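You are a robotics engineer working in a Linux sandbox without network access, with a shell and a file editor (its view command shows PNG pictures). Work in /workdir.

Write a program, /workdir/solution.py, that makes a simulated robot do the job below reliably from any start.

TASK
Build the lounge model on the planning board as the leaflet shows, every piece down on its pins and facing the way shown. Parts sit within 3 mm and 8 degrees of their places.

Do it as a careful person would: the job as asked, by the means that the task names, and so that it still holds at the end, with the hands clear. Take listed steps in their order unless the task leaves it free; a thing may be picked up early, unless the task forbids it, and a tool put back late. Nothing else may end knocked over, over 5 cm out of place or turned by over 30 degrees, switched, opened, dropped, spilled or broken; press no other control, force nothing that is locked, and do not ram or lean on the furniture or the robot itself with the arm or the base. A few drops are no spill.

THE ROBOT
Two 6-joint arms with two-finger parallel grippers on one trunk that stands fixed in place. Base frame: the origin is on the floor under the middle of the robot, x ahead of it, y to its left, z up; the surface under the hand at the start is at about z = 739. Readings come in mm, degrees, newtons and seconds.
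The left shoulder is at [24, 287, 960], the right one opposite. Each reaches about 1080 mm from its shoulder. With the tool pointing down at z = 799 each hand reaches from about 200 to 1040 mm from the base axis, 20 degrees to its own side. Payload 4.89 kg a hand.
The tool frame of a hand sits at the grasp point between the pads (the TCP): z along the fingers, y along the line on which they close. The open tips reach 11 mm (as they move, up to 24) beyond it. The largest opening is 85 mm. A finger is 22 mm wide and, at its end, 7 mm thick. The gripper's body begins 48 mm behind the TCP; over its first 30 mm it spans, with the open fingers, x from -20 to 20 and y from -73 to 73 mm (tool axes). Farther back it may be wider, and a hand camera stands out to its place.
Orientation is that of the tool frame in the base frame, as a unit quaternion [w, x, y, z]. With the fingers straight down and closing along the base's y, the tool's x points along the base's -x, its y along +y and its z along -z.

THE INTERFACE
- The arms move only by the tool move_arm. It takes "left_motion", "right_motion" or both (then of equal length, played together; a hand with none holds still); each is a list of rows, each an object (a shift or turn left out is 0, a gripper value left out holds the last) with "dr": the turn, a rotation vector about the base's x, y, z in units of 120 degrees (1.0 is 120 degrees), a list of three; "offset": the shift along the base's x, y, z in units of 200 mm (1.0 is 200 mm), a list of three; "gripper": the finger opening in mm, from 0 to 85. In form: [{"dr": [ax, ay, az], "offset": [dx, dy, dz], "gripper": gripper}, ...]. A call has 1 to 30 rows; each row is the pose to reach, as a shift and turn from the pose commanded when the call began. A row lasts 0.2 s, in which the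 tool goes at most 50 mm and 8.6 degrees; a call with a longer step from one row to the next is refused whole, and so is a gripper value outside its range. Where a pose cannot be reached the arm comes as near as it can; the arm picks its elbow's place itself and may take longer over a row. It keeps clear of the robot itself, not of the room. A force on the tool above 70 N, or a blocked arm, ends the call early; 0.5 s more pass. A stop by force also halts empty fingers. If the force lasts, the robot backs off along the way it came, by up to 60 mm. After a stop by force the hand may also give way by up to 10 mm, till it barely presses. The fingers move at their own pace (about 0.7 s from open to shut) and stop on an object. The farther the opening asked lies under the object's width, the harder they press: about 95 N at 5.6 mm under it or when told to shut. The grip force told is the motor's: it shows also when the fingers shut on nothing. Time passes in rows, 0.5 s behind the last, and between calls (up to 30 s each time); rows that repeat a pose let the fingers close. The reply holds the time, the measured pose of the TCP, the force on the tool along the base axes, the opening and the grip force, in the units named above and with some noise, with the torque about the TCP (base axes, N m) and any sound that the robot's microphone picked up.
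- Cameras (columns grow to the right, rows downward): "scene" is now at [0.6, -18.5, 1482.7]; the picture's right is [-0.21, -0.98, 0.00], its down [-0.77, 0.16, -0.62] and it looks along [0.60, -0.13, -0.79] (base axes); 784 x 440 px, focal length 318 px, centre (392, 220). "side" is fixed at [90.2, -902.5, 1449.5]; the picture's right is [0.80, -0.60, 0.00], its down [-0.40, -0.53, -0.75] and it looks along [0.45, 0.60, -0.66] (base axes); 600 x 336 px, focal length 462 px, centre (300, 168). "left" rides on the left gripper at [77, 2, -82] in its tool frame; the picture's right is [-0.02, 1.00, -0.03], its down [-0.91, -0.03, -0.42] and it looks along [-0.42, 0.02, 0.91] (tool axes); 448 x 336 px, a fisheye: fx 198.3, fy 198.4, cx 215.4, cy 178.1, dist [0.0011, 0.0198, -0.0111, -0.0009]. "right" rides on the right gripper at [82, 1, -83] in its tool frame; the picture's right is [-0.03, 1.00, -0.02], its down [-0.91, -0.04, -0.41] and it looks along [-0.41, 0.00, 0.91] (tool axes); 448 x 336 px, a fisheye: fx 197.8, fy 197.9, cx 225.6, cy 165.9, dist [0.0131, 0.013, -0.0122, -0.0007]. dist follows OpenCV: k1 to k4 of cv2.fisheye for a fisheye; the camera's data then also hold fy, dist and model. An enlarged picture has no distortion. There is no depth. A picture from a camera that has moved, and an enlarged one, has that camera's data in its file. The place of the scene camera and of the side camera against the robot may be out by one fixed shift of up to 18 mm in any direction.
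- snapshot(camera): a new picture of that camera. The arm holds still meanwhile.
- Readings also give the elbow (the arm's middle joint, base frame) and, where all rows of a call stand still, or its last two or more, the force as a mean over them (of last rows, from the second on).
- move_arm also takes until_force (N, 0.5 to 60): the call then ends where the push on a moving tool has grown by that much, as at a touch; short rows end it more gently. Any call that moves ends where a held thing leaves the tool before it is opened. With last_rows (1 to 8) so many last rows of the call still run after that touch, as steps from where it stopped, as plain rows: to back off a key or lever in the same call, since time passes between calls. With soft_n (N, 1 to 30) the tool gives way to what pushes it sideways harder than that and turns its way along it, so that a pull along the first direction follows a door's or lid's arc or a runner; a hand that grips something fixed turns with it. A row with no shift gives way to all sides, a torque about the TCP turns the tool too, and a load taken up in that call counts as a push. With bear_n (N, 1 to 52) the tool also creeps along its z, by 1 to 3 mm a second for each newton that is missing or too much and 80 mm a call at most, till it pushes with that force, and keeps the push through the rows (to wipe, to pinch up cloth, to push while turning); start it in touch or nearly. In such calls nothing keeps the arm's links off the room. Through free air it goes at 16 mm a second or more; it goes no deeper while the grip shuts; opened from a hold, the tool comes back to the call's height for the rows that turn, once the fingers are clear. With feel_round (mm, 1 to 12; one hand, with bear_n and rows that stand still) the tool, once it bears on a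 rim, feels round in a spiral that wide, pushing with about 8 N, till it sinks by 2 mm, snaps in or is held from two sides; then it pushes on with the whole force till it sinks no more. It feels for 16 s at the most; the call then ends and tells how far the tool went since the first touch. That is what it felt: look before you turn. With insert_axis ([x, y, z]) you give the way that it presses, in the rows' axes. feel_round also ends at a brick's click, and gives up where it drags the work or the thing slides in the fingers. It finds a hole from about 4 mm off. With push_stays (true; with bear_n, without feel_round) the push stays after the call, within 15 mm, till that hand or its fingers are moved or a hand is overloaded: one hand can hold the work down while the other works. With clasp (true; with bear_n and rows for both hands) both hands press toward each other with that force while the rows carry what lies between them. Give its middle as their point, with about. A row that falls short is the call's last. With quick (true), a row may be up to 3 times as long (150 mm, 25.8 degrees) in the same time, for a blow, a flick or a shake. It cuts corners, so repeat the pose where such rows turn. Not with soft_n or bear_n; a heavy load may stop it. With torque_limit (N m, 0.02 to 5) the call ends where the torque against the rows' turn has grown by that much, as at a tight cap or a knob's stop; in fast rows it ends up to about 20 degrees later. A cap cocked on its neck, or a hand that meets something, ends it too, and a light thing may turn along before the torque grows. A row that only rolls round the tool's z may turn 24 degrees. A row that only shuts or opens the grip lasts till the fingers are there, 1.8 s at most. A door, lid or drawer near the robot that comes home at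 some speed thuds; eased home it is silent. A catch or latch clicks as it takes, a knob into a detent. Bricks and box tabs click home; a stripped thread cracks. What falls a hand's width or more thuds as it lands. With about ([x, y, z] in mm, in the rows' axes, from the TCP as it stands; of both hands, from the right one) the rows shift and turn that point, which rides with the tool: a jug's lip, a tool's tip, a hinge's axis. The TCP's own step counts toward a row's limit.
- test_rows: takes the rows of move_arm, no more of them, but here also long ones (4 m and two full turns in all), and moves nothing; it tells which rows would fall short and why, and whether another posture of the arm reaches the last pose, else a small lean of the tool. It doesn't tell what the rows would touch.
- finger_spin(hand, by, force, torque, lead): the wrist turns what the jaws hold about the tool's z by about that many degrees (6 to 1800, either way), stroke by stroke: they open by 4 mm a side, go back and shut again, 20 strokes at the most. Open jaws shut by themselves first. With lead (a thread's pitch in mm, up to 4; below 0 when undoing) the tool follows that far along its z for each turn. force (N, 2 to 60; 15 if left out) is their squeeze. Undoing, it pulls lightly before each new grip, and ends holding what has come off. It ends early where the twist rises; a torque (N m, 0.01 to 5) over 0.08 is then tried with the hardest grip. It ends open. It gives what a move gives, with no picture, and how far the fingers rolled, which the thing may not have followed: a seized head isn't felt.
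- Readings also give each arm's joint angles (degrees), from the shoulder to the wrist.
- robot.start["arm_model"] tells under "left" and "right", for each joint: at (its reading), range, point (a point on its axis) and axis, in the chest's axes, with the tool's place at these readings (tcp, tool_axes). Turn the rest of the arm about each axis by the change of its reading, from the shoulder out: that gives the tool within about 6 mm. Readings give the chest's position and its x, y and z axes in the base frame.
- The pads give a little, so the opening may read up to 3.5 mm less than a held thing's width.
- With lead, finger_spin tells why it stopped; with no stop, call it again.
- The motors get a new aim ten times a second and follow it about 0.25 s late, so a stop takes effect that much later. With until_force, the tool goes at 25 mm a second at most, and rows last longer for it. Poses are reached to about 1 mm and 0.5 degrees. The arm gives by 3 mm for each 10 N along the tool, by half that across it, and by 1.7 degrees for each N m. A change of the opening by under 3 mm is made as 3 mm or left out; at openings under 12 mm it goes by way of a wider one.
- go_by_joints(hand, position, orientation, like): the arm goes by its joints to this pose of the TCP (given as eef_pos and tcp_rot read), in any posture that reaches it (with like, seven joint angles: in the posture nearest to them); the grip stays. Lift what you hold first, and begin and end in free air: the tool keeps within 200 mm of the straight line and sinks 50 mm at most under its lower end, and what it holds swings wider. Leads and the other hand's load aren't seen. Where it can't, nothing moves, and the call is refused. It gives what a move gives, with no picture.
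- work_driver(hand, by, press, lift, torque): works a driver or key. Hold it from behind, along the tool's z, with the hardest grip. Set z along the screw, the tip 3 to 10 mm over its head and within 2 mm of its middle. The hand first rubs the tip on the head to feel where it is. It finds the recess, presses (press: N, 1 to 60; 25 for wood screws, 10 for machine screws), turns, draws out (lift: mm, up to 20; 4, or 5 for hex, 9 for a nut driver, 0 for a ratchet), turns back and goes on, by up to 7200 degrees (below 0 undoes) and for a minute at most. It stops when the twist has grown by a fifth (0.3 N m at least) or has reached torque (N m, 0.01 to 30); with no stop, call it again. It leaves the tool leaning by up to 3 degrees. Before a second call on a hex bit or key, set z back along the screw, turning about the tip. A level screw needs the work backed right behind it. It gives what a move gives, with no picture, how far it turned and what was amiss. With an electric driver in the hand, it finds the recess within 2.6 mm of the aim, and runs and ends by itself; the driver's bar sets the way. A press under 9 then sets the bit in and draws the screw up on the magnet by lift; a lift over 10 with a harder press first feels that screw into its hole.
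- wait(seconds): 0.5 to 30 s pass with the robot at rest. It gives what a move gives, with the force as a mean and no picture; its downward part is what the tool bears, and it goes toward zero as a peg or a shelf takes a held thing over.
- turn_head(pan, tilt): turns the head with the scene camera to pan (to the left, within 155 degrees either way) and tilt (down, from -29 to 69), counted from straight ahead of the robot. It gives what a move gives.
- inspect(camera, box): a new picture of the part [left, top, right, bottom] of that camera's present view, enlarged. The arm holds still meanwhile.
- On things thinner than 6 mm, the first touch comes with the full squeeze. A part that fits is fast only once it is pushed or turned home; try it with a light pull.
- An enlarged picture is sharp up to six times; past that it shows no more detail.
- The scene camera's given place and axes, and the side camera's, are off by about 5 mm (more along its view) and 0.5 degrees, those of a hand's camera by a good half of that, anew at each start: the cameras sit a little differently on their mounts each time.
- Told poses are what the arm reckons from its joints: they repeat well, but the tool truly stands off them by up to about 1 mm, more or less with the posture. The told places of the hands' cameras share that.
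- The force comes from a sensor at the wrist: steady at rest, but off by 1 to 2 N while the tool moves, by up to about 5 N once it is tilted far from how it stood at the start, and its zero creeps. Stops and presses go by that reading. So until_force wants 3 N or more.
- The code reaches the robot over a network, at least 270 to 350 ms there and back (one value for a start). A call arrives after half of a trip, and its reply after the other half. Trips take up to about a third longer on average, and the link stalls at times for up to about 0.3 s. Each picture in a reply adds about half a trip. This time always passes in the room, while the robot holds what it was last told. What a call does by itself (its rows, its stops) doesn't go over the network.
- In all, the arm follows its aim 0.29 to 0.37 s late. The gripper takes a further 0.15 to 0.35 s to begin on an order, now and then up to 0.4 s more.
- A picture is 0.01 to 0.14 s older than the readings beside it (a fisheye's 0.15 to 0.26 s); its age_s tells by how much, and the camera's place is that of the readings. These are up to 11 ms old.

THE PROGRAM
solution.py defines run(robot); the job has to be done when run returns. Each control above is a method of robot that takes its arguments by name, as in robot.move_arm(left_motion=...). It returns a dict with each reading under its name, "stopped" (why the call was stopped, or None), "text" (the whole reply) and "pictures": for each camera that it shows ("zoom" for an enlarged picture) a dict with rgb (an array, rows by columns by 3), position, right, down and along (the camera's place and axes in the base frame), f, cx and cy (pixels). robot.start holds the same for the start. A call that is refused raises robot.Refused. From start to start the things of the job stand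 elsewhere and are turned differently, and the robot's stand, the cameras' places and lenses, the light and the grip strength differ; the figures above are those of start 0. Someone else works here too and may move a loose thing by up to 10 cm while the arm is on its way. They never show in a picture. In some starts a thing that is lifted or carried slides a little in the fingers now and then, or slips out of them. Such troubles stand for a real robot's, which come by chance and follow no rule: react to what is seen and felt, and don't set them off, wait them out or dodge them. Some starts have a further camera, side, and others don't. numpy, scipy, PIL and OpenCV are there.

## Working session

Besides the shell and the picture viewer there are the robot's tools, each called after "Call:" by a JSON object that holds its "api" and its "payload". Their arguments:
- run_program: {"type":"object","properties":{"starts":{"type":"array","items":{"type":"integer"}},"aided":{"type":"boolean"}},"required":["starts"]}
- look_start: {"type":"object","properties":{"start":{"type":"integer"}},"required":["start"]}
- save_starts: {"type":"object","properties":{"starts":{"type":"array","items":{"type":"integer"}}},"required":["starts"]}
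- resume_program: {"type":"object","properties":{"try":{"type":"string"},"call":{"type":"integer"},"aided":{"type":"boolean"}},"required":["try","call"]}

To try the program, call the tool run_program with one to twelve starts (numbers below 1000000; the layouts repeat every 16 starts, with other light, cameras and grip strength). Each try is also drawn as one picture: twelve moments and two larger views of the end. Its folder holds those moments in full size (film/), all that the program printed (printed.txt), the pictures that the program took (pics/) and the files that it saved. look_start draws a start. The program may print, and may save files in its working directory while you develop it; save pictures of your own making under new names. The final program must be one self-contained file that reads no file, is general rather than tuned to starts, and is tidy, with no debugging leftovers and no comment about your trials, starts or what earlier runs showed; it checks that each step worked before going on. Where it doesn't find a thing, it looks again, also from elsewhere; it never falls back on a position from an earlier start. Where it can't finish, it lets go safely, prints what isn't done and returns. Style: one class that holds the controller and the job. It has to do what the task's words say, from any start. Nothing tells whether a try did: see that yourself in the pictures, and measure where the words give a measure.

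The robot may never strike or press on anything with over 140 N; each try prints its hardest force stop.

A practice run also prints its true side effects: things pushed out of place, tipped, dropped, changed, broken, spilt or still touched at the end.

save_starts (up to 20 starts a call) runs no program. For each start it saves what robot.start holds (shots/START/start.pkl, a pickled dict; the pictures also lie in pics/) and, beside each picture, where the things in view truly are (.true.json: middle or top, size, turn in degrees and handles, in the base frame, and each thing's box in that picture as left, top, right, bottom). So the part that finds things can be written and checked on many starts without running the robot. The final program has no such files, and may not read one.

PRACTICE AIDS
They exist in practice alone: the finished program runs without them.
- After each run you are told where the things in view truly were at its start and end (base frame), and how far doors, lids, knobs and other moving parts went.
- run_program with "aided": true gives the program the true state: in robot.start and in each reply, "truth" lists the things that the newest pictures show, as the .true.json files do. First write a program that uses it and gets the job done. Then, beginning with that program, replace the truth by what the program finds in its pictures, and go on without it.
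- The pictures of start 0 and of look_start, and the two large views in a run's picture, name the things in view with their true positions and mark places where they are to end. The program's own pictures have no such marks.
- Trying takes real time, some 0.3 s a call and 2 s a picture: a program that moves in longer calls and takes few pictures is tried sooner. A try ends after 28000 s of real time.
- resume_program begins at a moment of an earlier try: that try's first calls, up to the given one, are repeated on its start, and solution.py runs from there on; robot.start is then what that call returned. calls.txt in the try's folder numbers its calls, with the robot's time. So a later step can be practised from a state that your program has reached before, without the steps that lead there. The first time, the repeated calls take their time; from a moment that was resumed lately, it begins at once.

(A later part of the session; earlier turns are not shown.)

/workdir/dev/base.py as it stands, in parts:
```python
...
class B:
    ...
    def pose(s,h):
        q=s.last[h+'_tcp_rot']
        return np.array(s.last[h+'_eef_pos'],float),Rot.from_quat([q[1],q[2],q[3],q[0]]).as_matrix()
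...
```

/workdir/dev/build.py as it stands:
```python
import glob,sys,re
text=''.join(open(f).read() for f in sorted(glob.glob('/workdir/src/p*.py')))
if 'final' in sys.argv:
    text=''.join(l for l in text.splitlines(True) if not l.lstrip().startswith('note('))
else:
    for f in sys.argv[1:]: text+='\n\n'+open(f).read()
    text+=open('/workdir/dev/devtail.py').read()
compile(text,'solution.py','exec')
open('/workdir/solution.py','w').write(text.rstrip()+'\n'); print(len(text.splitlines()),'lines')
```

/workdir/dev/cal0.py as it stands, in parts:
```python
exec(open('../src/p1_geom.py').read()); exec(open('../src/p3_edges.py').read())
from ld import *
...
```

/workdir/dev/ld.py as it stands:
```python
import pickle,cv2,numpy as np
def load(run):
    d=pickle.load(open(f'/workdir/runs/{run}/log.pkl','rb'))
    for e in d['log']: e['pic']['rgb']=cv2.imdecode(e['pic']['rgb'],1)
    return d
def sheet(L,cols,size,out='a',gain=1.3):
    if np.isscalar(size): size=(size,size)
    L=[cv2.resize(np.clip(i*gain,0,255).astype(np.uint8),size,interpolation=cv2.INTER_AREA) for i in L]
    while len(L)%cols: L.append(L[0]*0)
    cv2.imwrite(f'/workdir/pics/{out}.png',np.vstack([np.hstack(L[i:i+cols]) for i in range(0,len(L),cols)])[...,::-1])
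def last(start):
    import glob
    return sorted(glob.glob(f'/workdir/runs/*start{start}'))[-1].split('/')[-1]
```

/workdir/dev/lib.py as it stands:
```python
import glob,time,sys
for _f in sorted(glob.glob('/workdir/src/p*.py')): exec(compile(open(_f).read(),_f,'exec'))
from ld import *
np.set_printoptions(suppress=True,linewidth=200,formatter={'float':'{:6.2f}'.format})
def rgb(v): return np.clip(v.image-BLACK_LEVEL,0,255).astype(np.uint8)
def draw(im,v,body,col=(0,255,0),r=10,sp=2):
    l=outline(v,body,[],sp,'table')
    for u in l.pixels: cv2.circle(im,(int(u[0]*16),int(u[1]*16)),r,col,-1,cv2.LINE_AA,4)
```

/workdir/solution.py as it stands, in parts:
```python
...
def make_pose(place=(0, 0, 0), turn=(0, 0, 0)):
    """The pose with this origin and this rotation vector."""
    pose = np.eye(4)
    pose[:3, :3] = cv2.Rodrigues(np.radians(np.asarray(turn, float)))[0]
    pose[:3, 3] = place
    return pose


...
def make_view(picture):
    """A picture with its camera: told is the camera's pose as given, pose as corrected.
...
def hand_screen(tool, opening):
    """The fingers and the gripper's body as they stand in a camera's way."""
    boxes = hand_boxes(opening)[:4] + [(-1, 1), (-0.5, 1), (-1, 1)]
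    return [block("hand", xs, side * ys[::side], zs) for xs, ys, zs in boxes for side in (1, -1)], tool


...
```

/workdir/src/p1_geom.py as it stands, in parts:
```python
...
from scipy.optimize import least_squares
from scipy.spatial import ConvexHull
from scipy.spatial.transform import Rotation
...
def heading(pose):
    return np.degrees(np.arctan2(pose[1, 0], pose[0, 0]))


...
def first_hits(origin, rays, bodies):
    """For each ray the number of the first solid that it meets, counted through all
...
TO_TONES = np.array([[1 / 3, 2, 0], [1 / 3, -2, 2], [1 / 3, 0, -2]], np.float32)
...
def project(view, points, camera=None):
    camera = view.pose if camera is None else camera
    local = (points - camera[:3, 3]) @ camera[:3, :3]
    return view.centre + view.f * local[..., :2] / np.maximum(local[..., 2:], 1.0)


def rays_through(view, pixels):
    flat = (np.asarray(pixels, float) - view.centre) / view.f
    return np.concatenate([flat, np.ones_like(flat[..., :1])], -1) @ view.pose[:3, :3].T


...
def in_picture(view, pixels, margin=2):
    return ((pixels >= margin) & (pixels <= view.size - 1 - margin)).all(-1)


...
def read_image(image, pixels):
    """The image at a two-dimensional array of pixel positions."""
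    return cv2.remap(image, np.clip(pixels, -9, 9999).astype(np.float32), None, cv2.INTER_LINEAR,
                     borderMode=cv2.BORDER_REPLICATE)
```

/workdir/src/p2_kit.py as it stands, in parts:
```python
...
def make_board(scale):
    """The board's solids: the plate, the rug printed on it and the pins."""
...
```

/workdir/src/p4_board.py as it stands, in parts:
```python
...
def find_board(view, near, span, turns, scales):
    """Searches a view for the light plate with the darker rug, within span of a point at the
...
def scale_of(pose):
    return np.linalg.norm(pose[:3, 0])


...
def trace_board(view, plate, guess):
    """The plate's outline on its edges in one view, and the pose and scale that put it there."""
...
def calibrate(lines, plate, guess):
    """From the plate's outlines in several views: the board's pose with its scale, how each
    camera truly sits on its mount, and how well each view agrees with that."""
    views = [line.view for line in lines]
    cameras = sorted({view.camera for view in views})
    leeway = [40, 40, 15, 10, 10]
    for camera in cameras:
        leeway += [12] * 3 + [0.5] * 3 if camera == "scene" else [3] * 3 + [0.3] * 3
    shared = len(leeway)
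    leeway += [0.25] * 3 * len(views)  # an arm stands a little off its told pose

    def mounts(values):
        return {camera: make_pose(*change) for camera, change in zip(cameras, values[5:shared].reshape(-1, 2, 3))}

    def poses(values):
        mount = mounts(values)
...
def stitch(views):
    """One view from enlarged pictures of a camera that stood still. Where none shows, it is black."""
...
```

Call:
{"api": "run_program", "payload": {"starts": [104,105,106,107,108,109,110,111,112,117], "aided": true}}

```text
start 104: the program ran to its end; ended at 109 s after 62 calls; force stops 0; side effects: none; picture: runs/009_start104/film.png
truly, at the start (base frame, mm): planning board middle [854.0, -41.0, 760.0], turned -83.0 degrees; model seat middle [861.0, 393.0, 759.0], turned -92.0 degrees; model backrest middle [972.0, -234.0, 756.0], turned 51.0 degrees; model seat middle [1041.0, -291.0, 759.0], turned 24.0 degrees; model corner backrest middle [720.0, 230.0, 756.0], turned 167.0 degrees; model backrest middle [891.0, 285.0, 756.0], turned -76.0 degrees; model seat middle [668.0, 146.0, 759.0], turned 13.0 degrees; model backrest middle [650.0, -146.0, 756.0], turned -109.0 degrees; model table top middle [620.0, 377.0, 749.0], turned 83.0 degrees; model seat middle [1010.0, 350.0, 759.0], turned 168.0 degrees; model backrest middle [1039.0, -366.0, 756.0], turned -155.0 degrees; model corner seat middle [581.0, -31.0, 759.0], turned -6.0 degrees; model lamp stand middle [793.0, -323.0, 782.0], turned 141.0 degrees; model armrest middle [826.0, -281.0, 762.0], turned -175.0 degrees; model armrest middle [721.0, -355.0, 762.0], turned -88.0 degrees; model table frame middle [573.0, 58.0, 758.0], turned 9.0 degrees
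truly, at the end (base frame, mm): planning board middle [854.0, -41.0, 760.0], turned -83.0 degrees; model seat middle [861.0, 393.0, 759.0], turned -92.0 degrees; model backrest middle [972.0, -234.0, 756.0], turned 51.0 degrees; model seat middle [1041.0, -291.0, 759.0], turned 24.0 degrees; model corner backrest middle [720.0, 230.0, 756.0], turned 167.0 degrees; model backrest middle [891.0, 285.0, 756.0], turned -76.0 degrees; model seat middle [668.0, 146.0, 759.0], turned 13.0 degrees; model backrest middle [650.0, -146.0, 756.0], turned -109.0 degrees; model table top middle [620.0, 377.0, 749.0], turned 83.0 degrees; model seat middle [1010.0, 350.0, 759.0], turned 168.0 degrees; model backrest middle [1039.0, -366.0, 756.0], turned -155.0 degrees; model corner seat middle [581.0, -31.0, 759.0], turned -6.0 degrees; model lamp stand middle [793.0, -323.0, 782.0], turned 141.0 degrees; model armrest middle [826.0, -281.0, 762.0], turned -175.0 degrees; model armrest middle [721.0, -355.0, 762.0], turned -88.0 degrees; model table frame middle [573.0, 58.0, 758.0], turned 9.0 degrees
real 59 cpu 6 calls 62

start 105: the program ran to its end; ended at 111 s after 62 calls; force stops 0; side effects: none; picture: runs/009_start105/film.png
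truly, at the start (base frame, mm): planning board middle [703.0, -96.0, 756.0], turned -94.0 degrees; model seat middle [514.0, 207.0, 754.0], turned -10.0 degrees; model backrest middle [853.0, -407.0, 751.0], turned 100.0 degrees; model seat middle [518.0, 386.0, 754.0], turned 167.0 degrees; model corner backrest middle [579.0, 193.0, 751.0], turned 171.0 degrees; model backrest middle [598.0, -358.0, 751.0], turned -64.0 degrees; model seat middle [896.0, 222.0, 754.0], turned 129.0 degrees; model backrest middle [348.0, -207.0, 751.0], turned -161.0 degrees; model table top middle [644.0, 399.0, 743.0], turned -107.0 degrees; model seat middle [650.0, 250.0, 754.0], turned -159.0 degrees; model backrest middle [667.0, 129.0, 751.0], turned -75.0 degrees; model corner seat middle [386.0, -137.0, 754.0], turned -120.0 degrees; model lamp stand middle [608.0, -582.0, 778.0], turned -71.0 degrees; model armrest middle [453.0, -292.0, 758.0], turned 127.0 degrees; model armrest middle [461.0, -153.0, 758.0], turned 83.0 degrees; model table frame middle [542.0, -416.0, 753.0], turned 93.0 degrees
truly, at the end (base frame, mm): planning board middle [703.0, -96.0, 756.0], turned -94.0 degrees; model seat middle [514.0, 207.0, 754.0], turned -10.0 degrees; model backrest middle [853.0, -407.0, 751.0], turned 100.0 degrees; model seat middle [518.0, 386.0, 754.0], turned 167.0 degrees; model corner backrest middle [579.0, 193.0, 751.0], turned 171.0 degrees; model backrest middle [598.0, -358.0, 751.0], turned -64.0 degrees; model seat middle [896.0, 222.0, 754.0], turned 129.0 degrees; model backrest middle [348.0, -207.0, 751.0], turned -161.0 degrees; model table top middle [644.0, 399.0, 743.0], turned -107.0 degrees; model seat middle [650.0, 250.0, 754.0], turned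 -159.0 degrees; model backrest middle [667.0, 129.0, 751.0], turned -75.0 degrees; model corner seat middle [386.0, -137.0, 754.0], turned -120.0 degrees; model lamp stand middle [608.0, -582.0, 778.0], turned -71.0 degrees; model armrest middle [453.0, -292.0, 758.0], turned 127.0 degrees; model armrest middle [461.0, -153.0, 758.0], turned 83.0 degrees; model table frame middle [542.0, -416.0, 753.0], turned 93.0 degrees
real 67 cpu 6 calls 62

start 106: the program ran to its end; ended at 111 s after 63 calls; force stops 0; side effects: none; picture: runs/009_start106/film.png
truly, at the start (base frame, mm): planning board middle [726.0, -141.0, 748.0], turned -87.0 degrees; model seat middle [834.0, -454.0, 747.0], turned 152.0 degrees; model backrest middle [465.0, -540.0, 744.0], turned -56.0 degrees; model seat middle [498.0, 166.0, 747.0], turned -99.0 degrees; model corner backrest middle [874.0, 104.0, 744.0], turned 75.0 degrees; model backrest middle [614.0, -596.0, 744.0], turned -108.0 degrees; model seat middle [945.0, 189.0, 747.0], turned 55.0 degrees; model backrest middle [836.0, -605.0, 744.0], turned -48.0 degrees; model table top middle [640.0, 105.0, 737.0], turned 97.0 degrees; model seat middle [811.0, 180.0, 747.0], turned -34.0 degrees; model backrest middle [756.0, -645.0, 744.0], turned -77.0 degrees; model corner seat middle [683.0, 320.0, 747.0], turned -60.0 degrees; model lamp stand middle [400.0, -410.0, 770.0], turned 112.0 degrees; model armrest middle [790.0, 99.0, 750.0], turned -101.0 degrees; model armrest middle [483.0, -222.0, 750.0], turned -8.0 degrees; model table frame middle [524.0, -69.0, 746.0], turned -10.0 degrees
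truly, at the end (base frame, mm): planning board middle [726.0, -141.0, 748.0], turned -87.0 degrees; model seat middle [834.0, -454.0, 747.0], turned 152.0 degrees; model backrest middle [465.0, -540.0, 744.0], turned -56.0 degrees; model seat middle [498.0, 166.0, 747.0], turned -99.0 degrees; model corner backrest middle [874.0, 104.0, 744.0], turned 75.0 degrees; model backrest middle [614.0, -596.0, 744.0], turned -108.0 degrees; model seat middle [945.0, 189.0, 747.0], turned 55.0 degrees; model backrest middle [836.0, -605.0, 744.0], turned -48.0 degrees; model table top middle [640.0, 105.0, 737.0], turned 97.0 degrees; model seat middle [811.0, 180.0, 747.0], turned -34.0 degrees; model backrest middle [756.0, -645.0, 744.0], turned -77.0 degrees; model corner seat middle [683.0, 320.0, 747.0], turned -60.0 degrees; model lamp stand middle [400.0, -410.0, 770.0], turned 112.0 degrees; model armrest middle [790.0, 99.0, 750.0], turned -101.0 degrees; model armrest middle [483.0, -222.0, 750.0], turned -8.0 degrees; model table frame middle [524.0, -69.0, 746.0], turned -10.0 degrees
real 63 cpu 6 calls 63

start 107: the program ran to its end; ended at 112 s after 62 calls; force stops 0; side effects: none; picture: runs/009_start107/film.png
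truly, at the start (base frame, mm): planning board middle [763.0, -78.0, 760.0], turned -83.0 degrees; model seat middle [748.0, 193.0, 758.0], turned -107.0 degrees; model backrest middle [814.0, -345.0, 755.0], turned -114.0 degrees; model seat middle [440.0, 207.0, 758.0], turned -133.0 degrees; model corner backrest middle [770.0, 387.0, 755.0], turned -117.0 degrees; model backrest middle [528.0, -208.0, 755.0], turned -48.0 degrees; model seat middle [583.0, 411.0, 758.0], turned 163.0 degrees; model backrest middle [547.0, -9.0, 755.0], turned 45.0 degrees; model table top middle [520.0, 291.0, 747.0], turned -15.0 degrees; model seat middle [644.0, -451.0, 758.0], turned 63.0 degrees; model backrest middle [920.0, -318.0, 755.0], turned -63.0 degrees; model corner seat middle [849.0, 171.0, 758.0], turned 104.0 degrees; model lamp stand middle [469.0, -311.0, 783.0], turned -150.0 degrees; model armrest middle [748.0, -454.0, 762.0], turned 112.0 degrees; model armrest middle [825.0, -483.0, 762.0], turned 11.0 degrees; model table frame middle [537.0, -490.0, 757.0], turned 140.0 degrees
truly, at the end (base frame, mm): planning board middle [763.0, -78.0, 760.0], turned -83.0 degrees; model seat middle [748.0, 193.0, 758.0], turned -107.0 degrees; model backrest middle [814.0, -345.0, 755.0], turned -114.0 degrees; model seat middle [440.0, 207.0, 758.0], turned -133.0 degrees; model corner backrest middle [770.0, 387.0, 755.0], turned -117.0 degrees; model backrest middle [528.0, -208.0, 755.0], turned -48.0 degrees; model seat middle [583.0, 411.0, 758.0], turned 163.0 degrees; model backrest middle [547.0, -9.0, 755.0], turned 45.0 degrees; model table top middle [520.0, 291.0, 747.0], turned -15.0 degrees; model seat middle [644.0, -451.0, 758.0], turned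 63.0 degrees; model backrest middle [920.0, -318.0, 755.0], turned -63.0 degrees; model corner seat middle [849.0, 171.0, 758.0], turned 104.0 degrees; model lamp stand middle [469.0, -311.0, 783.0], turned -150.0 degrees; model armrest middle [748.0, -454.0, 762.0], turned 112.0 degrees; model armrest middle [825.0, -483.0, 762.0], turned 11.0 degrees; model table frame middle [537.0, -490.0, 757.0], turned 140.0 degrees
real 66 cpu 6 calls 62

start 108: the program ran to its end; ended at 112 s after 62 calls; force stops 0; side effects: none; picture: runs/009_start108/film.png
truly, at the start (base frame, mm): planning board middle [700.0, -61.0, 764.0], turned -78.0 degrees; model seat middle [716.0, 179.0, 762.0], turned 119.0 degrees; model backrest middle [788.0, -429.0, 759.0], turned -3.0 degrees; model seat middle [502.0, 167.0, 762.0], turned 170.0 degrees; model corner backrest middle [470.0, 104.0, 759.0], turned 160.0 degrees; model backrest middle [649.0, -384.0, 759.0], turned 50.0 degrees; model seat middle [606.0, -344.0, 762.0], turned 180.0 degrees; model backrest middle [470.0, -479.0, 759.0], turned -178.0 degrees; model table top middle [587.0, 180.0, 752.0], turned 86.0 degrees; model seat middle [811.0, -347.0, 762.0], turned 102.0 degrees; model backrest middle [654.0, -483.0, 759.0], turned -70.0 degrees; model corner seat middle [861.0, 173.0, 762.0], turned -160.0 degrees; model lamp stand middle [788.0, -508.0, 787.0], turned -178.0 degrees; model armrest middle [371.0, -395.0, 766.0], turned 28.0 degrees; model armrest middle [532.0, -115.0, 766.0], turned -58.0 degrees; model table frame middle [806.0, 415.0, 761.0], turned -126.0 degrees
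truly, at the end (base frame, mm): planning board middle [700.0, -61.0, 764.0], turned -78.0 degrees; model seat middle [716.0, 179.0, 762.0], turned 119.0 degrees; model backrest middle [788.0, -429.0, 759.0], turned -3.0 degrees; model seat middle [502.0, 167.0, 762.0], turned 170.0 degrees; model corner backrest middle [470.0, 104.0, 759.0], turned 160.0 degrees; model backrest middle [649.0, -384.0, 759.0], turned 50.0 degrees; model seat middle [606.0, -344.0, 762.0], turned 180.0 degrees; model backrest middle [470.0, -479.0, 759.0], turned -178.0 degrees; model table top middle [587.0, 180.0, 752.0], turned 86.0 degrees; model seat middle [811.0, -347.0, 762.0], turned 102.0 degrees; model backrest middle [654.0, -483.0, 759.0], turned -70.0 degrees; model corner seat middle [861.0, 173.0, 762.0], turned -160.0 degrees; model lamp stand middle [788.0, -508.0, 787.0], turned -178.0 degrees; model armrest middle [371.0, -395.0, 766.0], turned 28.0 degrees; model armrest middle [532.0, -115.0, 766.0], turned -58.0 degrees; model table frame middle [806.0, 415.0, 761.0], turned -126.0 degrees
real 63 cpu 6 calls 62

start 109: the program ran to its end; ended at 109 s after 62 calls; force stops 0; side effects: none; picture: runs/009_start109/film.png
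truly, at the start (base frame, mm): planning board middle [631.0, -40.0, 766.0], turned -110.0 degrees; model seat middle [765.0, 201.0, 764.0], turned -16.0 degrees; model backrest middle [654.0, -385.0, 761.0], turned -142.0 degrees; model seat middle [367.0, 35.0, 764.0], turned 82.0 degrees; model corner backrest middle [513.0, -561.0, 761.0], turned -165.0 degrees; model backrest middle [741.0, -280.0, 761.0], turned -5.0 degrees; model seat middle [776.0, 288.0, 764.0], turned 0.0 degrees; model backrest middle [736.0, -415.0, 761.0], turned 100.0 degrees; model table top middle [488.0, 185.0, 754.0], turned -125.0 degrees; model seat middle [858.0, -387.0, 764.0], turned 75.0 degrees; model backrest middle [631.0, 302.0, 761.0], turned -69.0 degrees; model corner seat middle [713.0, 450.0, 764.0], turned -175.0 degrees; model lamp stand middle [513.0, -358.0, 788.0], turned -31.0 degrees; model armrest middle [701.0, -578.0, 768.0], turned 99.0 degrees; model armrest middle [410.0, -61.0, 768.0], turned 145.0 degrees; model table frame middle [491.0, 287.0, 763.0], turned 45.0 degrees
truly, at the end (base frame, mm): planning board middle [631.0, -40.0, 766.0], turned -110.0 degrees; model seat middle [765.0, 201.0, 764.0], turned -16.0 degrees; model backrest middle [654.0, -385.0, 761.0], turned -142.0 degrees; model seat middle [367.0, 35.0, 764.0], turned 82.0 degrees; model corner backrest middle [513.0, -561.0, 761.0], turned -165.0 degrees; model backrest middle [741.0, -280.0, 761.0], turned -5.0 degrees; model seat middle [776.0, 288.0, 764.0], turned 0.0 degrees; model backrest middle [736.0, -415.0, 761.0], turned 100.0 degrees; model table top middle [488.0, 185.0, 754.0], turned -125.0 degrees; model seat middle [858.0, -387.0, 764.0], turned 75.0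 degrees; model backrest middle [631.0, 302.0, 761.0], turned -69.0 degrees; model corner seat middle [713.0, 450.0, 764.0], turned -175.0 degrees; model lamp stand middle [513.0, -358.0, 788.0], turned -31.0 degrees; model armrest middle [701.0, -578.0, 768.0], turned 99.0 degrees; model armrest middle [410.0, -61.0, 768.0], turned 145.0 degrees; model table frame middle [491.0, 287.0, 763.0], turned 45.0 degrees
real 65 cpu 6 calls 62

start 110: the program ran to its end; ended at 108 s after 63 calls; force stops 0; side effects: none; picture: runs/009_start110/film.png
truly, at the start (base frame, mm): planning board middle [824.0, -124.0, 757.0], turned -105.0 degrees; model seat middle [672.0, 294.0, 755.0], turned 109.0 degrees; model backrest middle [738.0, -466.0, 752.0], turned 64.0 degrees; model seat middle [809.0, -362.0, 755.0], turned 148.0 degrees; model corner backrest middle [946.0, 60.0, 752.0], turned -48.0 degrees; model backrest middle [728.0, -344.0, 752.0], turned 69.0 degrees; model seat middle [797.0, 292.0, 755.0], turned 102.0 degrees; model backrest middle [858.0, 372.0, 752.0], turned -136.0 degrees; model table top middle [813.0, 187.0, 744.0], turned -28.0 degrees; model seat middle [669.0, 34.0, 755.0], turned -155.0 degrees; model backrest middle [916.0, -540.0, 752.0], turned 170.0 degrees; model corner seat middle [844.0, -473.0, 755.0], turned 76.0 degrees; model lamp stand middle [572.0, -358.0, 779.0], turned 62.0 degrees; model armrest middle [616.0, -171.0, 759.0], turned -55.0 degrees; model armrest middle [552.0, -512.0, 759.0], turned -89.0 degrees; model table frame middle [613.0, -399.0, 754.0], turned 170.0 degrees
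truly, at the end (base frame, mm): planning board middle [824.0, -124.0, 757.0], turned -105.0 degrees; model seat middle [672.0, 294.0, 755.0], turned 109.0 degrees; model backrest middle [738.0, -466.0, 752.0], turned 64.0 degrees; model seat middle [809.0, -362.0, 755.0], turned 148.0 degrees; model corner backrest middle [946.0, 60.0, 752.0], turned -48.0 degrees; model backrest middle [728.0, -344.0, 752.0], turned 69.0 degrees; model seat middle [797.0, 292.0, 755.0], turned 102.0 degrees; model backrest middle [858.0, 372.0, 752.0], turned -136.0 degrees; model table top middle [813.0, 187.0, 744.0], turned -28.0 degrees; model seat middle [669.0, 34.0, 755.0], turned -155.0 degrees; model backrest middle [916.0, -540.0, 752.0], turned 170.0 degrees; model corner seat middle [844.0, -473.0, 755.0], turned 76.0 degrees; model lamp stand middle [572.0, -358.0, 779.0], turned 62.0 degrees; model armrest middle [616.0, -171.0, 759.0], turned -55.0 degrees; model armrest middle [552.0, -512.0, 759.0], turned -89.0 degrees; model table frame middle [613.0, -399.0, 754.0], turned 170.0 degrees
real 58 cpu 5 calls 63

start 111: the program ran to its end; ended at 110 s after 62 calls; force stops 0; side effects: none; picture: runs/009_start111/film.png
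truly, at the start (base frame, mm): planning board middle [773.0, -63.0, 754.0], turned -91.0 degrees; model seat middle [666.0, 394.0, 753.0], turned -142.0 degrees; model backrest middle [596.0, -484.0, 750.0], turned -136.0 degrees; model seat middle [557.0, 278.0, 753.0], turned 144.0 degrees; model corner backrest middle [714.0, 146.0, 750.0], turned -169.0 degrees; model backrest middle [664.0, -471.0, 750.0], turned -24.0 degrees; model seat middle [756.0, 230.0, 753.0], turned 174.0 degrees; model backrest middle [553.0, -532.0, 750.0], turned -112.0 degrees; model table top middle [886.0, 269.0, 743.0], turned -13.0 degrees; model seat middle [654.0, 265.0, 753.0], turned 60.0 degrees; model backrest middle [832.0, -344.0, 750.0], turned 33.0 degrees; model corner seat middle [472.0, 96.0, 753.0], turned -100.0 degrees; model lamp stand middle [885.0, -616.0, 775.0], turned -127.0 degrees; model armrest middle [898.0, 409.0, 756.0], turned -120.0 degrees; model armrest middle [713.0, -353.0, 756.0], turned 119.0 degrees; model table frame middle [528.0, -238.0, 752.0], turned -127.0 degrees
truly, at the end (base frame, mm): planning board middle [773.0, -63.0, 754.0], turned -91.0 degrees; model seat middle [666.0, 394.0, 753.0], turned -142.0 degrees; model backrest middle [596.0, -484.0, 750.0], turned -136.0 degrees; model seat middle [557.0, 278.0, 753.0], turned 144.0 degrees; model corner backrest middle [714.0, 146.0, 750.0], turned -169.0 degrees; model backrest middle [664.0, -471.0, 750.0], turned -24.0 degrees; model seat middle [756.0, 230.0, 753.0], turned 174.0 degrees; model backrest middle [553.0, -532.0, 750.0], turned -112.0 degrees; model table top middle [886.0, 269.0, 743.0], turned -13.0 degrees; model seat middle [654.0, 265.0, 753.0],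 turned 60.0 degrees; model backrest middle [832.0, -344.0, 750.0], turned 33.0 degrees; model corner seat middle [472.0, 96.0, 753.0], turned -100.0 degrees; model lamp stand middle [885.0, -616.0, 775.0], turned -127.0 degrees; model armrest middle [898.0, 409.0, 756.0], turned -120.0 degrees; model armrest middle [713.0, -353.0, 756.0], turned 119.0 degrees; model table frame middle [528.0, -238.0, 752.0], turned -127.0 degrees
real 62 cpu 6 calls 62

start 112: the program ran to its end; ended at 109 s after 67 calls; force stops 0; side effects: none; picture: runs/009_start112/film.png
truly, at the start (base frame, mm): planning board middle [565.0, -112.0, 756.0], turned 173.0 degrees; model seat middle [483.0, 132.0, 755.0], turned 134.0 degrees; model backrest middle [736.0, -537.0, 752.0], turned 123.0 degrees; model seat middle [573.0, 325.0, 755.0], turned 131.0 degrees; model corner backrest middle [663.0, -600.0, 752.0], turned 149.0 degrees; model backrest middle [578.0, -322.0, 752.0], turned 92.0 degrees; model seat middle [917.0, 184.0, 755.0], turned 75.0 degrees; model backrest middle [546.0, -386.0, 752.0], turned 133.0 degrees; model table top middle [395.0, 348.0, 744.0], turned 30.0 degrees; model seat middle [698.0, 267.0, 755.0], turned -93.0 degrees; model backrest middle [867.0, -402.0, 752.0], turned 33.0 degrees; model corner seat middle [697.0, 117.0, 755.0], turned 141.0 degrees; model lamp stand middle [571.0, -534.0, 778.0], turned -76.0 degrees; model armrest middle [765.0, -605.0, 758.0], turned -2.0 degrees; model armrest middle [612.0, -420.0, 758.0], turned 1.0 degrees; model table frame middle [580.0, 143.0, 754.0], turned -145.0 degrees
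truly, at the end (base frame, mm): planning board middle [565.0, -112.0, 756.0], turned 173.0 degrees; model seat middle [483.0, 132.0, 755.0], turned 134.0 degrees; model backrest middle [736.0, -537.0, 752.0], turned 123.0 degrees; model seat middle [573.0, 325.0, 755.0], turned 131.0 degrees; model corner backrest middle [663.0, -600.0, 752.0], turned 149.0 degrees; model backrest middle [578.0, -322.0, 752.0], turned 92.0 degrees; model seat middle [917.0, 184.0, 755.0], turned 75.0 degrees; model backrest middle [546.0, -386.0, 752.0], turned 133.0 degrees; model table top middle [395.0, 348.0, 744.0], turned 30.0 degrees; model seat middle [698.0, 267.0, 755.0], turned -93.0 degrees; model backrest middle [867.0, -402.0, 752.0], turned 33.0 degrees; model corner seat middle [697.0, 117.0, 755.0], turned 141.0 degrees; model lamp stand middle [571.0, -534.0, 778.0], turned -76.0 degrees; model armrest middle [765.0, -605.0, 758.0], turned -2.0 degrees; model armrest middle [612.0, -420.0, 758.0], turned 1.0 degrees; model table frame middle [580.0, 143.0, 754.0], turned -145.0 degrees
real 63 cpu 6 calls 67

start 117: the program ran to its end; ended at 109 s after 62 calls; force stops 0; side effects: none; picture: runs/009_start117/film.png
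truly, at the start (base frame, mm): planning board middle [639.0, -145.0, 753.0], turned -91.0 degrees; model seat middle [488.0, 207.0, 751.0], turned -150.0 degrees; model backrest middle [412.0, -125.0, 748.0], turned -76.0 degrees; model seat middle [650.0, 190.0, 751.0], turned 24.0 degrees; model corner backrest middle [401.0, -303.0, 748.0], turned 116.0 degrees; model backrest middle [920.0, -390.0, 748.0], turned -14.0 degrees; model seat middle [819.0, 200.0, 751.0], turned 102.0 degrees; model backrest middle [533.0, -510.0, 748.0], turned -65.0 degrees; model table top middle [672.0, 394.0, 740.0], turned -123.0 degrees; model seat middle [412.0, 97.0, 751.0], turned -25.0 degrees; model backrest middle [798.0, -171.0, 748.0], turned -93.0 degrees; model corner seat middle [721.0, 62.0, 751.0], turned 89.0 degrees; model lamp stand middle [492.0, -373.0, 777.0], turned 145.0 degrees; model armrest middle [679.0, -623.0, 755.0], turned 131.0 degrees; model armrest middle [709.0, -478.0, 755.0], turned -49.0 degrees; model table frame middle [470.0, 329.0, 750.0], turned -89.0 degrees
truly, at the end (base frame, mm): planning board middle [639.0, -145.0, 753.0], turned -91.0 degrees; model seat middle [488.0, 207.0, 751.0], turned -150.0 degrees; model backrest middle [412.0, -125.0, 748.0], turned -76.0 degrees; model seat middle [650.0, 190.0, 751.0], turned 24.0 degrees; model corner backrest middle [401.0, -303.0, 748.0], turned 116.0 degrees; model backrest middle [920.0, -390.0, 748.0], turned -14.0 degrees; model seat middle [819.0, 200.0, 751.0], turned 102.0 degrees; model backrest middle [533.0, -510.0, 748.0], turned -65.0 degrees; model table top middle [672.0, 394.0, 740.0], turned -123.0 degrees; model seat middle [412.0, 97.0, 751.0], turned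 -25.0 degrees; model backrest middle [798.0, -171.0, 748.0], turned -93.0 degrees; model corner seat middle [721.0, 62.0, 751.0], turned 89.0 degrees; model lamp stand middle [492.0, -373.0, 777.0], turned 145.0 degrees; model armrest middle [679.0, -623.0, 755.0], turned 131.0 degrees; model armrest middle [709.0, -478.0, 755.0], turned -49.0 degrees; model table frame middle [470.0, 329.0, 750.0], turned -89.0 degrees
real 65 cpu 6 calls 62
```

```bash
cd /workdir
cat >> dev/lib.py <<'EOF'
def note(*a): print(*["%.2f" % w if isinstance(w, (float, np.floating)) else w for w in a])
def calls(run):
    f=open(f'/workdir/runs/{run}/calls.pkl','rb')
    while 1:
        try: n,a,r=pickle.load(f)
        except EOFError: return
        if isinstance(r,dict):
            for p in r['pictures'].values(): p['rgb']=cv2.imdecode(p['rgb'],1)
        yield n,a,r
def views_of(run):
    V=[]; truth={}
    for n,a,r in calls(run):
        if 'left_eef_pos' in r: rd=r
        for t in r.get('truth') or []: truth[t['name'],tuple(t['centre'])]=t
        if n=='inspect':
            v=make_view(r['pictures']['zoom']); v.camera=h=a['camera']
            if h!='scene': v.screens=[hand_screen(make_pose(rd[h+'_eef_pos'],Rotation.from_quat(np.roll(rd[h+'_tcp_rot'],-1)).as_rotvec(degrees=True)),rd[h+'_grip_width'])]
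            V.append(v)
    return V,list(truth.values())
EOF
cut -c1-700 runs/009_start112/notes.txt | grep -v stereo | tail -22; grep -v stereo runs/009_start104/notes.txt; cd dev; python3 -c "
from lib import *
V,T=views_of('009_start112')
sheet([rgb(V[i]) for i in (6,9,18,21,12,13,14,15,16,17,24,25)],4,330)"
```

```text
26 cal left [-49.24  53.8  413.62] [-49.24  53.8  413.62] 0 0.00 -0.41
28 cal left [-185.52  -76.72  286.7 ] [-185.52  -76.72  286.7 ] 90 76.80 76.89
30 cal left [-43.69  47.73 241.48] [-43.69  47.73 241.48] 160 158.40 158.21
32 cal left [-112.84  123.28  199.17] [-112.84  123.28  199.17] 0 -0.70 -0.51
34 cal left [ 92.8  178.02 286.7 ] [ 92.8  178.02 286.7 ] -90 -77.70 -77.72
36 cal left [-41.94  45.82 231.82] [-41.94  45.82 231.82] -100 -90.20 -90.33
52 cal right [-61.62 -39.01 413.62] [-61.62 -39.01 413.62] 0 -0.10 0.30
54 cal right [  42.9  -196.11  286.7 ] [  42.9  -196.11  286.7 ] 90 -75.50 75.34
56 cal right [-54.67 -34.61 241.48] [-54.67 -34.61 241.48] 160 -153.10 152.98
58 cal right [-141.2   -89.4   199.17] [-141.2   -89.4   199.17] 0 0.80 -0.92
60 cal right [-158.93  122.65  286.7 ] [-158.93  122.65  286.7 ] -90 73.40 -73.40
62 cal right [-52.48 -33.23 231.82] [-52.48 -33.23 231.82] -100 87.70 -87.41
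64 0 [-0. -0. -1.] [157, 136, 115, 95, 74, 53, 32, 11, -10, -31, -52, -73, -92, -106] left hand would fall short: row 9, 10, 11, 12, 13, 14 (row 9: the arm would meet the robot's body; short by 8.0 mm and 0.0 degrees; no clear posture reaches the last pose from here; it does with the tool turned by [14.0, -5.0, 0.0] degrees about the base axes)
65 0 [-0.45  0.   -0.89] [173, 172, 172, 171, 171, 170, 158, 137, 117, 96, 76, 55, 34, 14] every row is in reach
66 160 [-0. -0. -1.] [157, 136, 115, 95, 74, 53, 32, 11, -10, -31, -52, -73, -92, -106] left hand would fall short: row 9, 10, 11, 12, 13, 14 (row 9: the arm would meet the robot's body; short by 6.0 mm and 0.0 degrees; no clear posture reaches the last pose from here; it does with the tool turned by [15.0, 2.0, 0.0] degrees about the base axes)
67 160 [-0.45  0.   -0.89] [173, 172, 172, 171, 171, 170, 158, 137, 117, 96, 76, 55, 34, 14] every row is in reach
26 cal left [-118.35   86.68  422.46] [-62.82  37.04 413.62] 0 -0.60 -0.34
28 cal left [-154.96 -127.63  286.7 ] [-154.96 -127.63  286.7 ] 90 79.00 79.16
30 cal left [-55.74  32.86 241.48] [-55.74  32.86 241.48] 160 158.20 158.30
32 cal left [-143.96   84.88  199.17] [-143.96   84.88  199.17] 0 -0.70 -0.47
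34 cal left [ 14.82 206.36 294.88] [ 36.67 197.37 286.7 ] -90 -78.50 -78.76
36 cal left [-53.51  31.55 231.82] [-53.51  31.55 231.82] -100 -92.50 -92.32
51 cal right [-105.77  -60.98  420.07] [-65.54 -31.98 413.62] 0 0.30 0.00
53 cal right [  21.02 -199.65  286.7 ] [  21.02 -199.65  286.7 ] 90 -79.40 79.47
55 cal right [-58.15 -28.38 241.48] [-58.15 -28.38 241.48] 160 -157.00 157.00
57 cal right [-150.2   -73.29  199.17] [-150.2   -73.29  199.17] 0 0.00 0.20
59 cal right [-144.44  139.43  286.7 ] [-144.44  139.43  286.7 ] -90 79.30 -79.35
61 cal right [-55.82 -27.24 231.82] [-55.82 -27.24 231.82] -100 92.90 -92.85
```

View /workdir/pics/a.png

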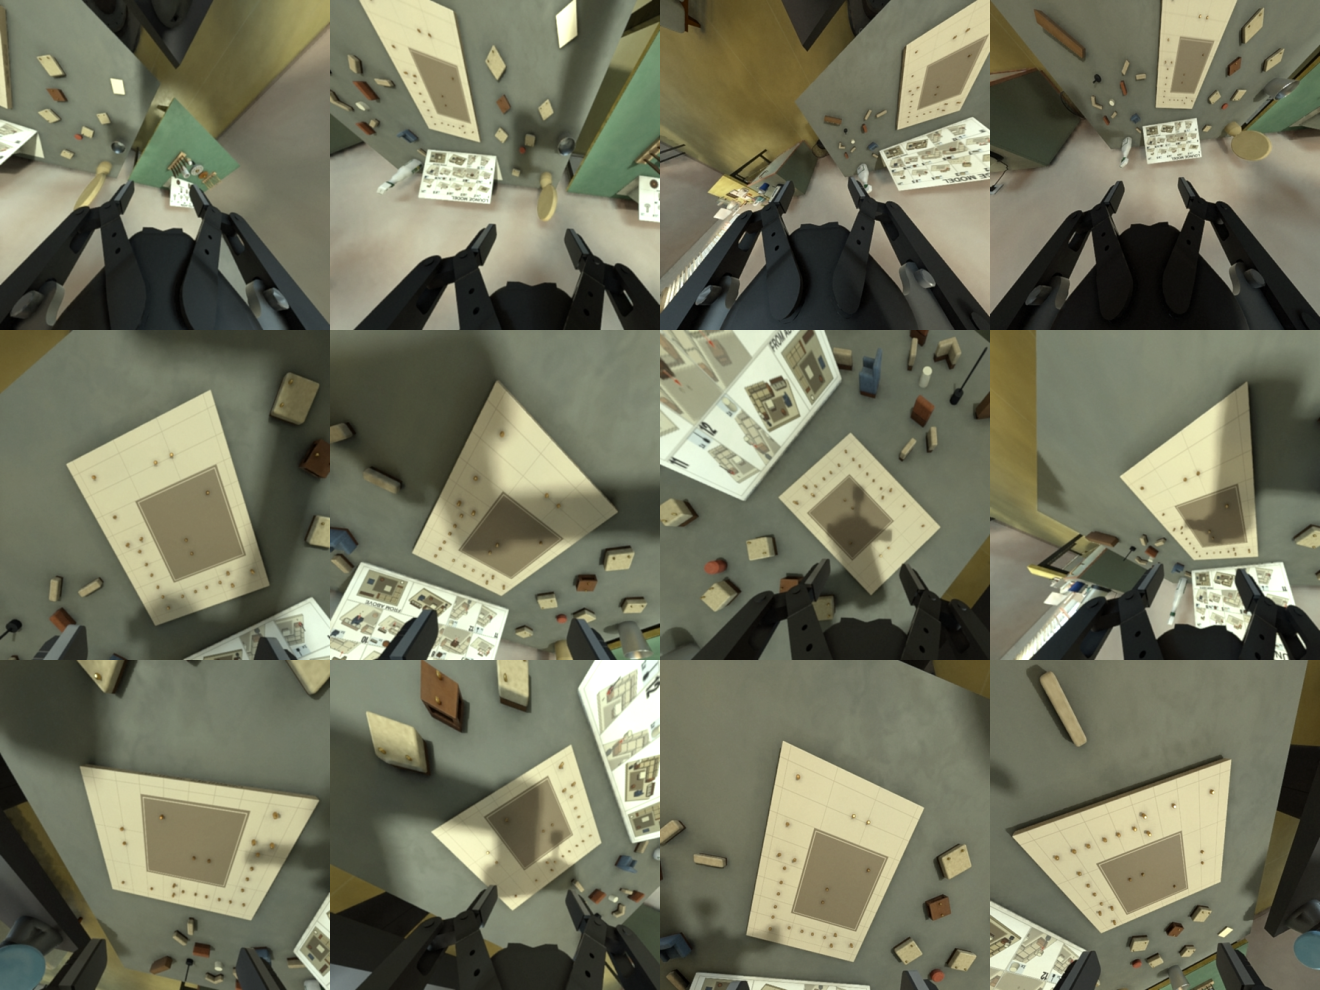

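```bash
cd /workdir/dev && cat > t4.py <<'EOF'
from lib import *
plate=make_board(1)[:2]
for st in [104,105,106,107,108,109,110,111,112,117]:
    V,T=views_of(f'009_start{st}'); tb=T[0]
    t=time.time(); pan=stitch(V[:6])
    m,g=find_board(pan,np.array([680,0,760.]),450,np.arange(0,360,2.5),np.arange(.87,1.16,.025))
    l,g=trace_board(pan,plate,g); t1=time.time()-t; L=[l]; ms=[m]
    for v in V[12:18]+V[24:30]:
        m,p=find_board(v,g[:3,3],70,heading(g)+np.arange(-3,3.1,1.5),scale_of(g)*np.arange(.86,1.15,.015)); ms.append(m)
        L.append(trace_board(v,plate,p)[0])
    B,M,sup=calibrate(L,plate,g)
    print(st,tb['centre'][:2],tb['foot_top_z'][0],tb['yaw'],tb['size'][:2],'|',B[:2,3],'%.1f %.1f %.1f %.1f'%(B[2,3]-20*scale_of(B),heading(B),340*scale_of(B),250*scale_of(B)),'%.2f %.2f %.2f'%(ms[0],min(ms),min(sup)),'%.1f %.1f'%(t1,time.time()-t),M['left'][:3,3],M['right'][:3,3])
    pickle.dump((pan,B,T,M),open(f'/tmp/pan{st}.pkl','wb'))
cv2.imwrite('../pics/a.png',cv2.resize(rgb(pan),None,fx=.6,fy=.6,interpolation=cv2.INTER_AREA)[...,::-1])
EOF
python3 t4.py
```

```text
104 [854.0, -41.0] 744.0 -83.0 [329.0, 242.0] | [854.53 -40.51] 744.9 -83.3 328.8 241.7 1.00 0.93 0.90 4.4 5.2 [ -1.34  -0.90  -3.73] [  2.08  -1.00   3.57]
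105 [703.0, -96.0] 738.0 -94.0 [346.0, 255.0] | [702.21 -96.51] 738.6 -94.1 346.3 254.6 0.99 0.92 0.90 4.2 5.2 [ -1.69  -0.34  -0.10] [ -2.34   1.24   0.01]
106 [726.0, -141.0] 732.0 -87.0 [333.0, 245.0] | [725.72 -140.86] 732.1 -86.8 332.4 244.4 0.98 0.92 0.88 4.2 5.0 [ -2.48  -2.56   3.99] [  2.82   0.16  -4.28]
107 [763.0, -78.0] 742.0 -83.0 [358.0, 263.0] | [762.39 -78.31] 742.2 -83.0 358.4 263.5 1.00 0.94 0.90 4.3 5.5 [ -2.04  -0.62   0.71] [ -1.30   0.22   3.46]
108 [700.0, -61.0] 747.0 -78.0 [349.0, 257.0] | [700.18 -60.32] 746.0 -78.2 349.0 256.7 1.00 0.94 0.90 4.1 5.1 [ -4.05   1.67   4.80] [  1.81   3.47  -0.06]
109 [631.0, -40.0] 749.0 -110.0 [348.0, 256.0] | [631.48 -39.75] 748.9 -110.0 347.7 255.7 1.00 0.91 0.90 4.5 5.5 [  1.46   0.38   1.04] [  0.26   2.86  -0.30]
110 [824.0, -124.0] 739.0 -105.0 [342.0, 252.0] | [823.10 -123.11] 738.7 -104.7 341.3 251.0 1.00 0.98 0.88 4.2 5.0 [ -1.03   0.84  -0.15] [  0.65   0.98  -5.25]
111 [773.0, -63.0] 738.0 -91.0 [318.0, 233.0] | [772.90 -62.83] 737.4 -90.7 317.3 233.3 1.00 0.97 0.89 4.5 5.5 [ -1.38  -1.39   5.68] [ -1.52   0.36   6.69]
112 [565.0, -112.0] 739.0 173.0 [336.0, 247.0] | [564.29 -111.71] 739.0 173.2 335.1 246.4 0.99 0.96 0.84 4.4 5.1 [ -0.74  -2.85  -1.78] [  3.25  -2.35  -2.70]
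117 [639.0, -145.0] 735.0 -91.0 [363.0, 267.0] | [639.25 -144.55] 734.7 -90.8 363.6 267.3 0.99 0.90 0.90 4.1 4.9 [ -0.86   3.06   4.04] [  1.10  -0.49 -12.08]
```

View /workdir/pics/a.png

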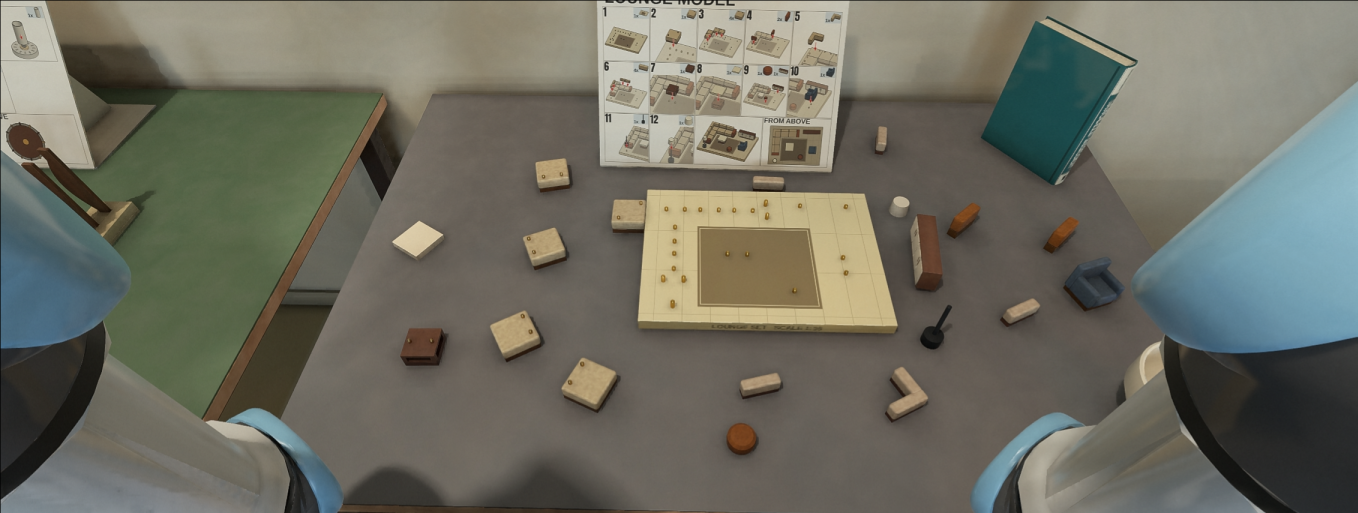

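```bash
cd /workdir && python3 - <<'EOF'
import re
p='src/p4_board.py'; s=open(p).read()
s=s.replace('''[3] * 3 + [0.3] * 3''','''[2.5, 2.5, 5] + [0.3] * 3''')
s+='''def stereo_points(views):
    """The points in space on which the first view agrees with the others, taken a little aside."""
    def detail(view):
        tones = np.log(view.image) @ TO_TONES
        band = cv2.GaussianBlur(tones, None, 1.0) - cv2.GaussianBlur(tones, None, 2.5)
        return band / np.sqrt(cv2.blur((band ** 2).sum(2), (7, 7)) + 0.012 ** 2)[..., None]

    first, *others = views
    details = [detail(view) for view in views]
    pixels = np.stack(np.meshgrid(*map(np.arange, first.size)), -1)
    rays = rays_through(first, pixels)
    corners = np.array([(0, 0), (1, 0), (0, 1), (1, 1)]) * first.size
    depths = 1 / np.linspace(1 / 180, 1 / 2500, 160)
    scores = []
    for depth in depths:
        plane = first.pose[:3, 3] + depth * rays_through(first, corners)
        matches = []
        for view, pattern in zip(others, details[1:]):
            warp = cv2.getPerspectiveTransform(np.float32(project(view, plane)), np.float32(corners))
            product = details[0] * cv2.warpPerspective(pattern, warp, first.size)
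            matches.append(cv2.blur(product, (9, 9))[::2, ::2].sum(2))
        scores.append(np.min(matches, 0))
    scores = np.array(scores)
    best, peak = scores.argmax(0), scores.max(0)
    rival = np.where(np.abs(np.arange(len(depths))[:, None, None] - best) > 6, scores, 0).max(0)
    sure = (peak > 0.4) & (rival < 0.65 * peak)
    sure &= np.abs(ndimage.median_filter(np.where(sure, best, -9), 5) - best) <= 2
    rays = rays[::2, ::2][sure]
    points = first.pose[:3, 3] + rays * depths[best[sure], None]
    return points[first_hits(first.pose[:3, 3], rays, first.screens) < 0]


def columns_under(points, table, cell=12):
    """Points that fill the space between the table and the groups of points above it."""
    points = points[points[:, 2] > table + 30]
    points = points[KDTree(points).query_ball_point(points, 1.5 * cell, return_length=True) >= 8]
    cells, members = np.unique(np.rint(points[:, :2] / cell), axis=0, return_inverse=True)
    tops = np.zeros(len(cells))
    np.maximum.at(tops, members.ravel(), points[:, 2])
    return np.array([(x, y, z) for (x, y), top in zip(cells * cell, tops)
                     for z in np.arange(top, table, -2 * cell)]).reshape(-1, 3)


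'''
open(p,'w').write(s)
p='src/p1_geom.py'; s=open(p).read()
s=s.replace('import ConvexHull','import ConvexHull, KDTree'); open(p,'w').write(s)
EOF
cd dev && cat >> lib.py <<'EOF'
def topview(pan,z,cloud,c=3):
    g=np.stack(np.meshgrid(np.arange(1300,150,-c),np.arange(950,-950,-c),[z],indexing='ij'),-1)[:,:,0].astype(float)
    px=project(pan,g); im=read_image(rgb(pan),px)*in_picture(pan,px)[...,None].astype(np.uint8)
    for p in cloud[np.argsort(cloud[:,2])]:
        col=cv2.applyColorMap(np.uint8([[np.clip((p[2]-z)/400*255,0,255)]]),cv2.COLORMAP_JET)[0,0,::-1]
        cv2.circle(im,(int((950-p[1])/c),int((1300-p[0])/c)),2,col.tolist(),-1)
    return im
EOF
cat > t5.py <<'EOF'
from lib import *
S=[]
for st in [104,105,106,107,112,117]:
    V,T=views_of(f'009_start{st}'); pan,B,T,M=pickle.load(open(f'/tmp/pan{st}.pkl','rb'))
    t=time.time(); P=np.concatenate([stereo_points(V[i:i+3]) for i in (6,9,18,21)]); z=B[2,3]-20
    C=columns_under(P,z); print(st,len(P),len(C),time.time()-t,V[6].f,V[9].f)
    S.append(topview(pan,z,C))
sheet(S,2,(633,383))
EOF
python3 t5.py
```

```text
104 14172 4567 7.2006261348724365 104.4 104.4
105 13708 4807 7.3271849155426025 104.4 127.0
106 14420 4275 6.830286979675293 104.4 104.4
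107 11951 4329 6.9740071296691895 104.4 104.4
112 14662 5269 6.539895057678223 104.4 129.5
117 14326 6330 8.188766717910767 104.4 104.4
```

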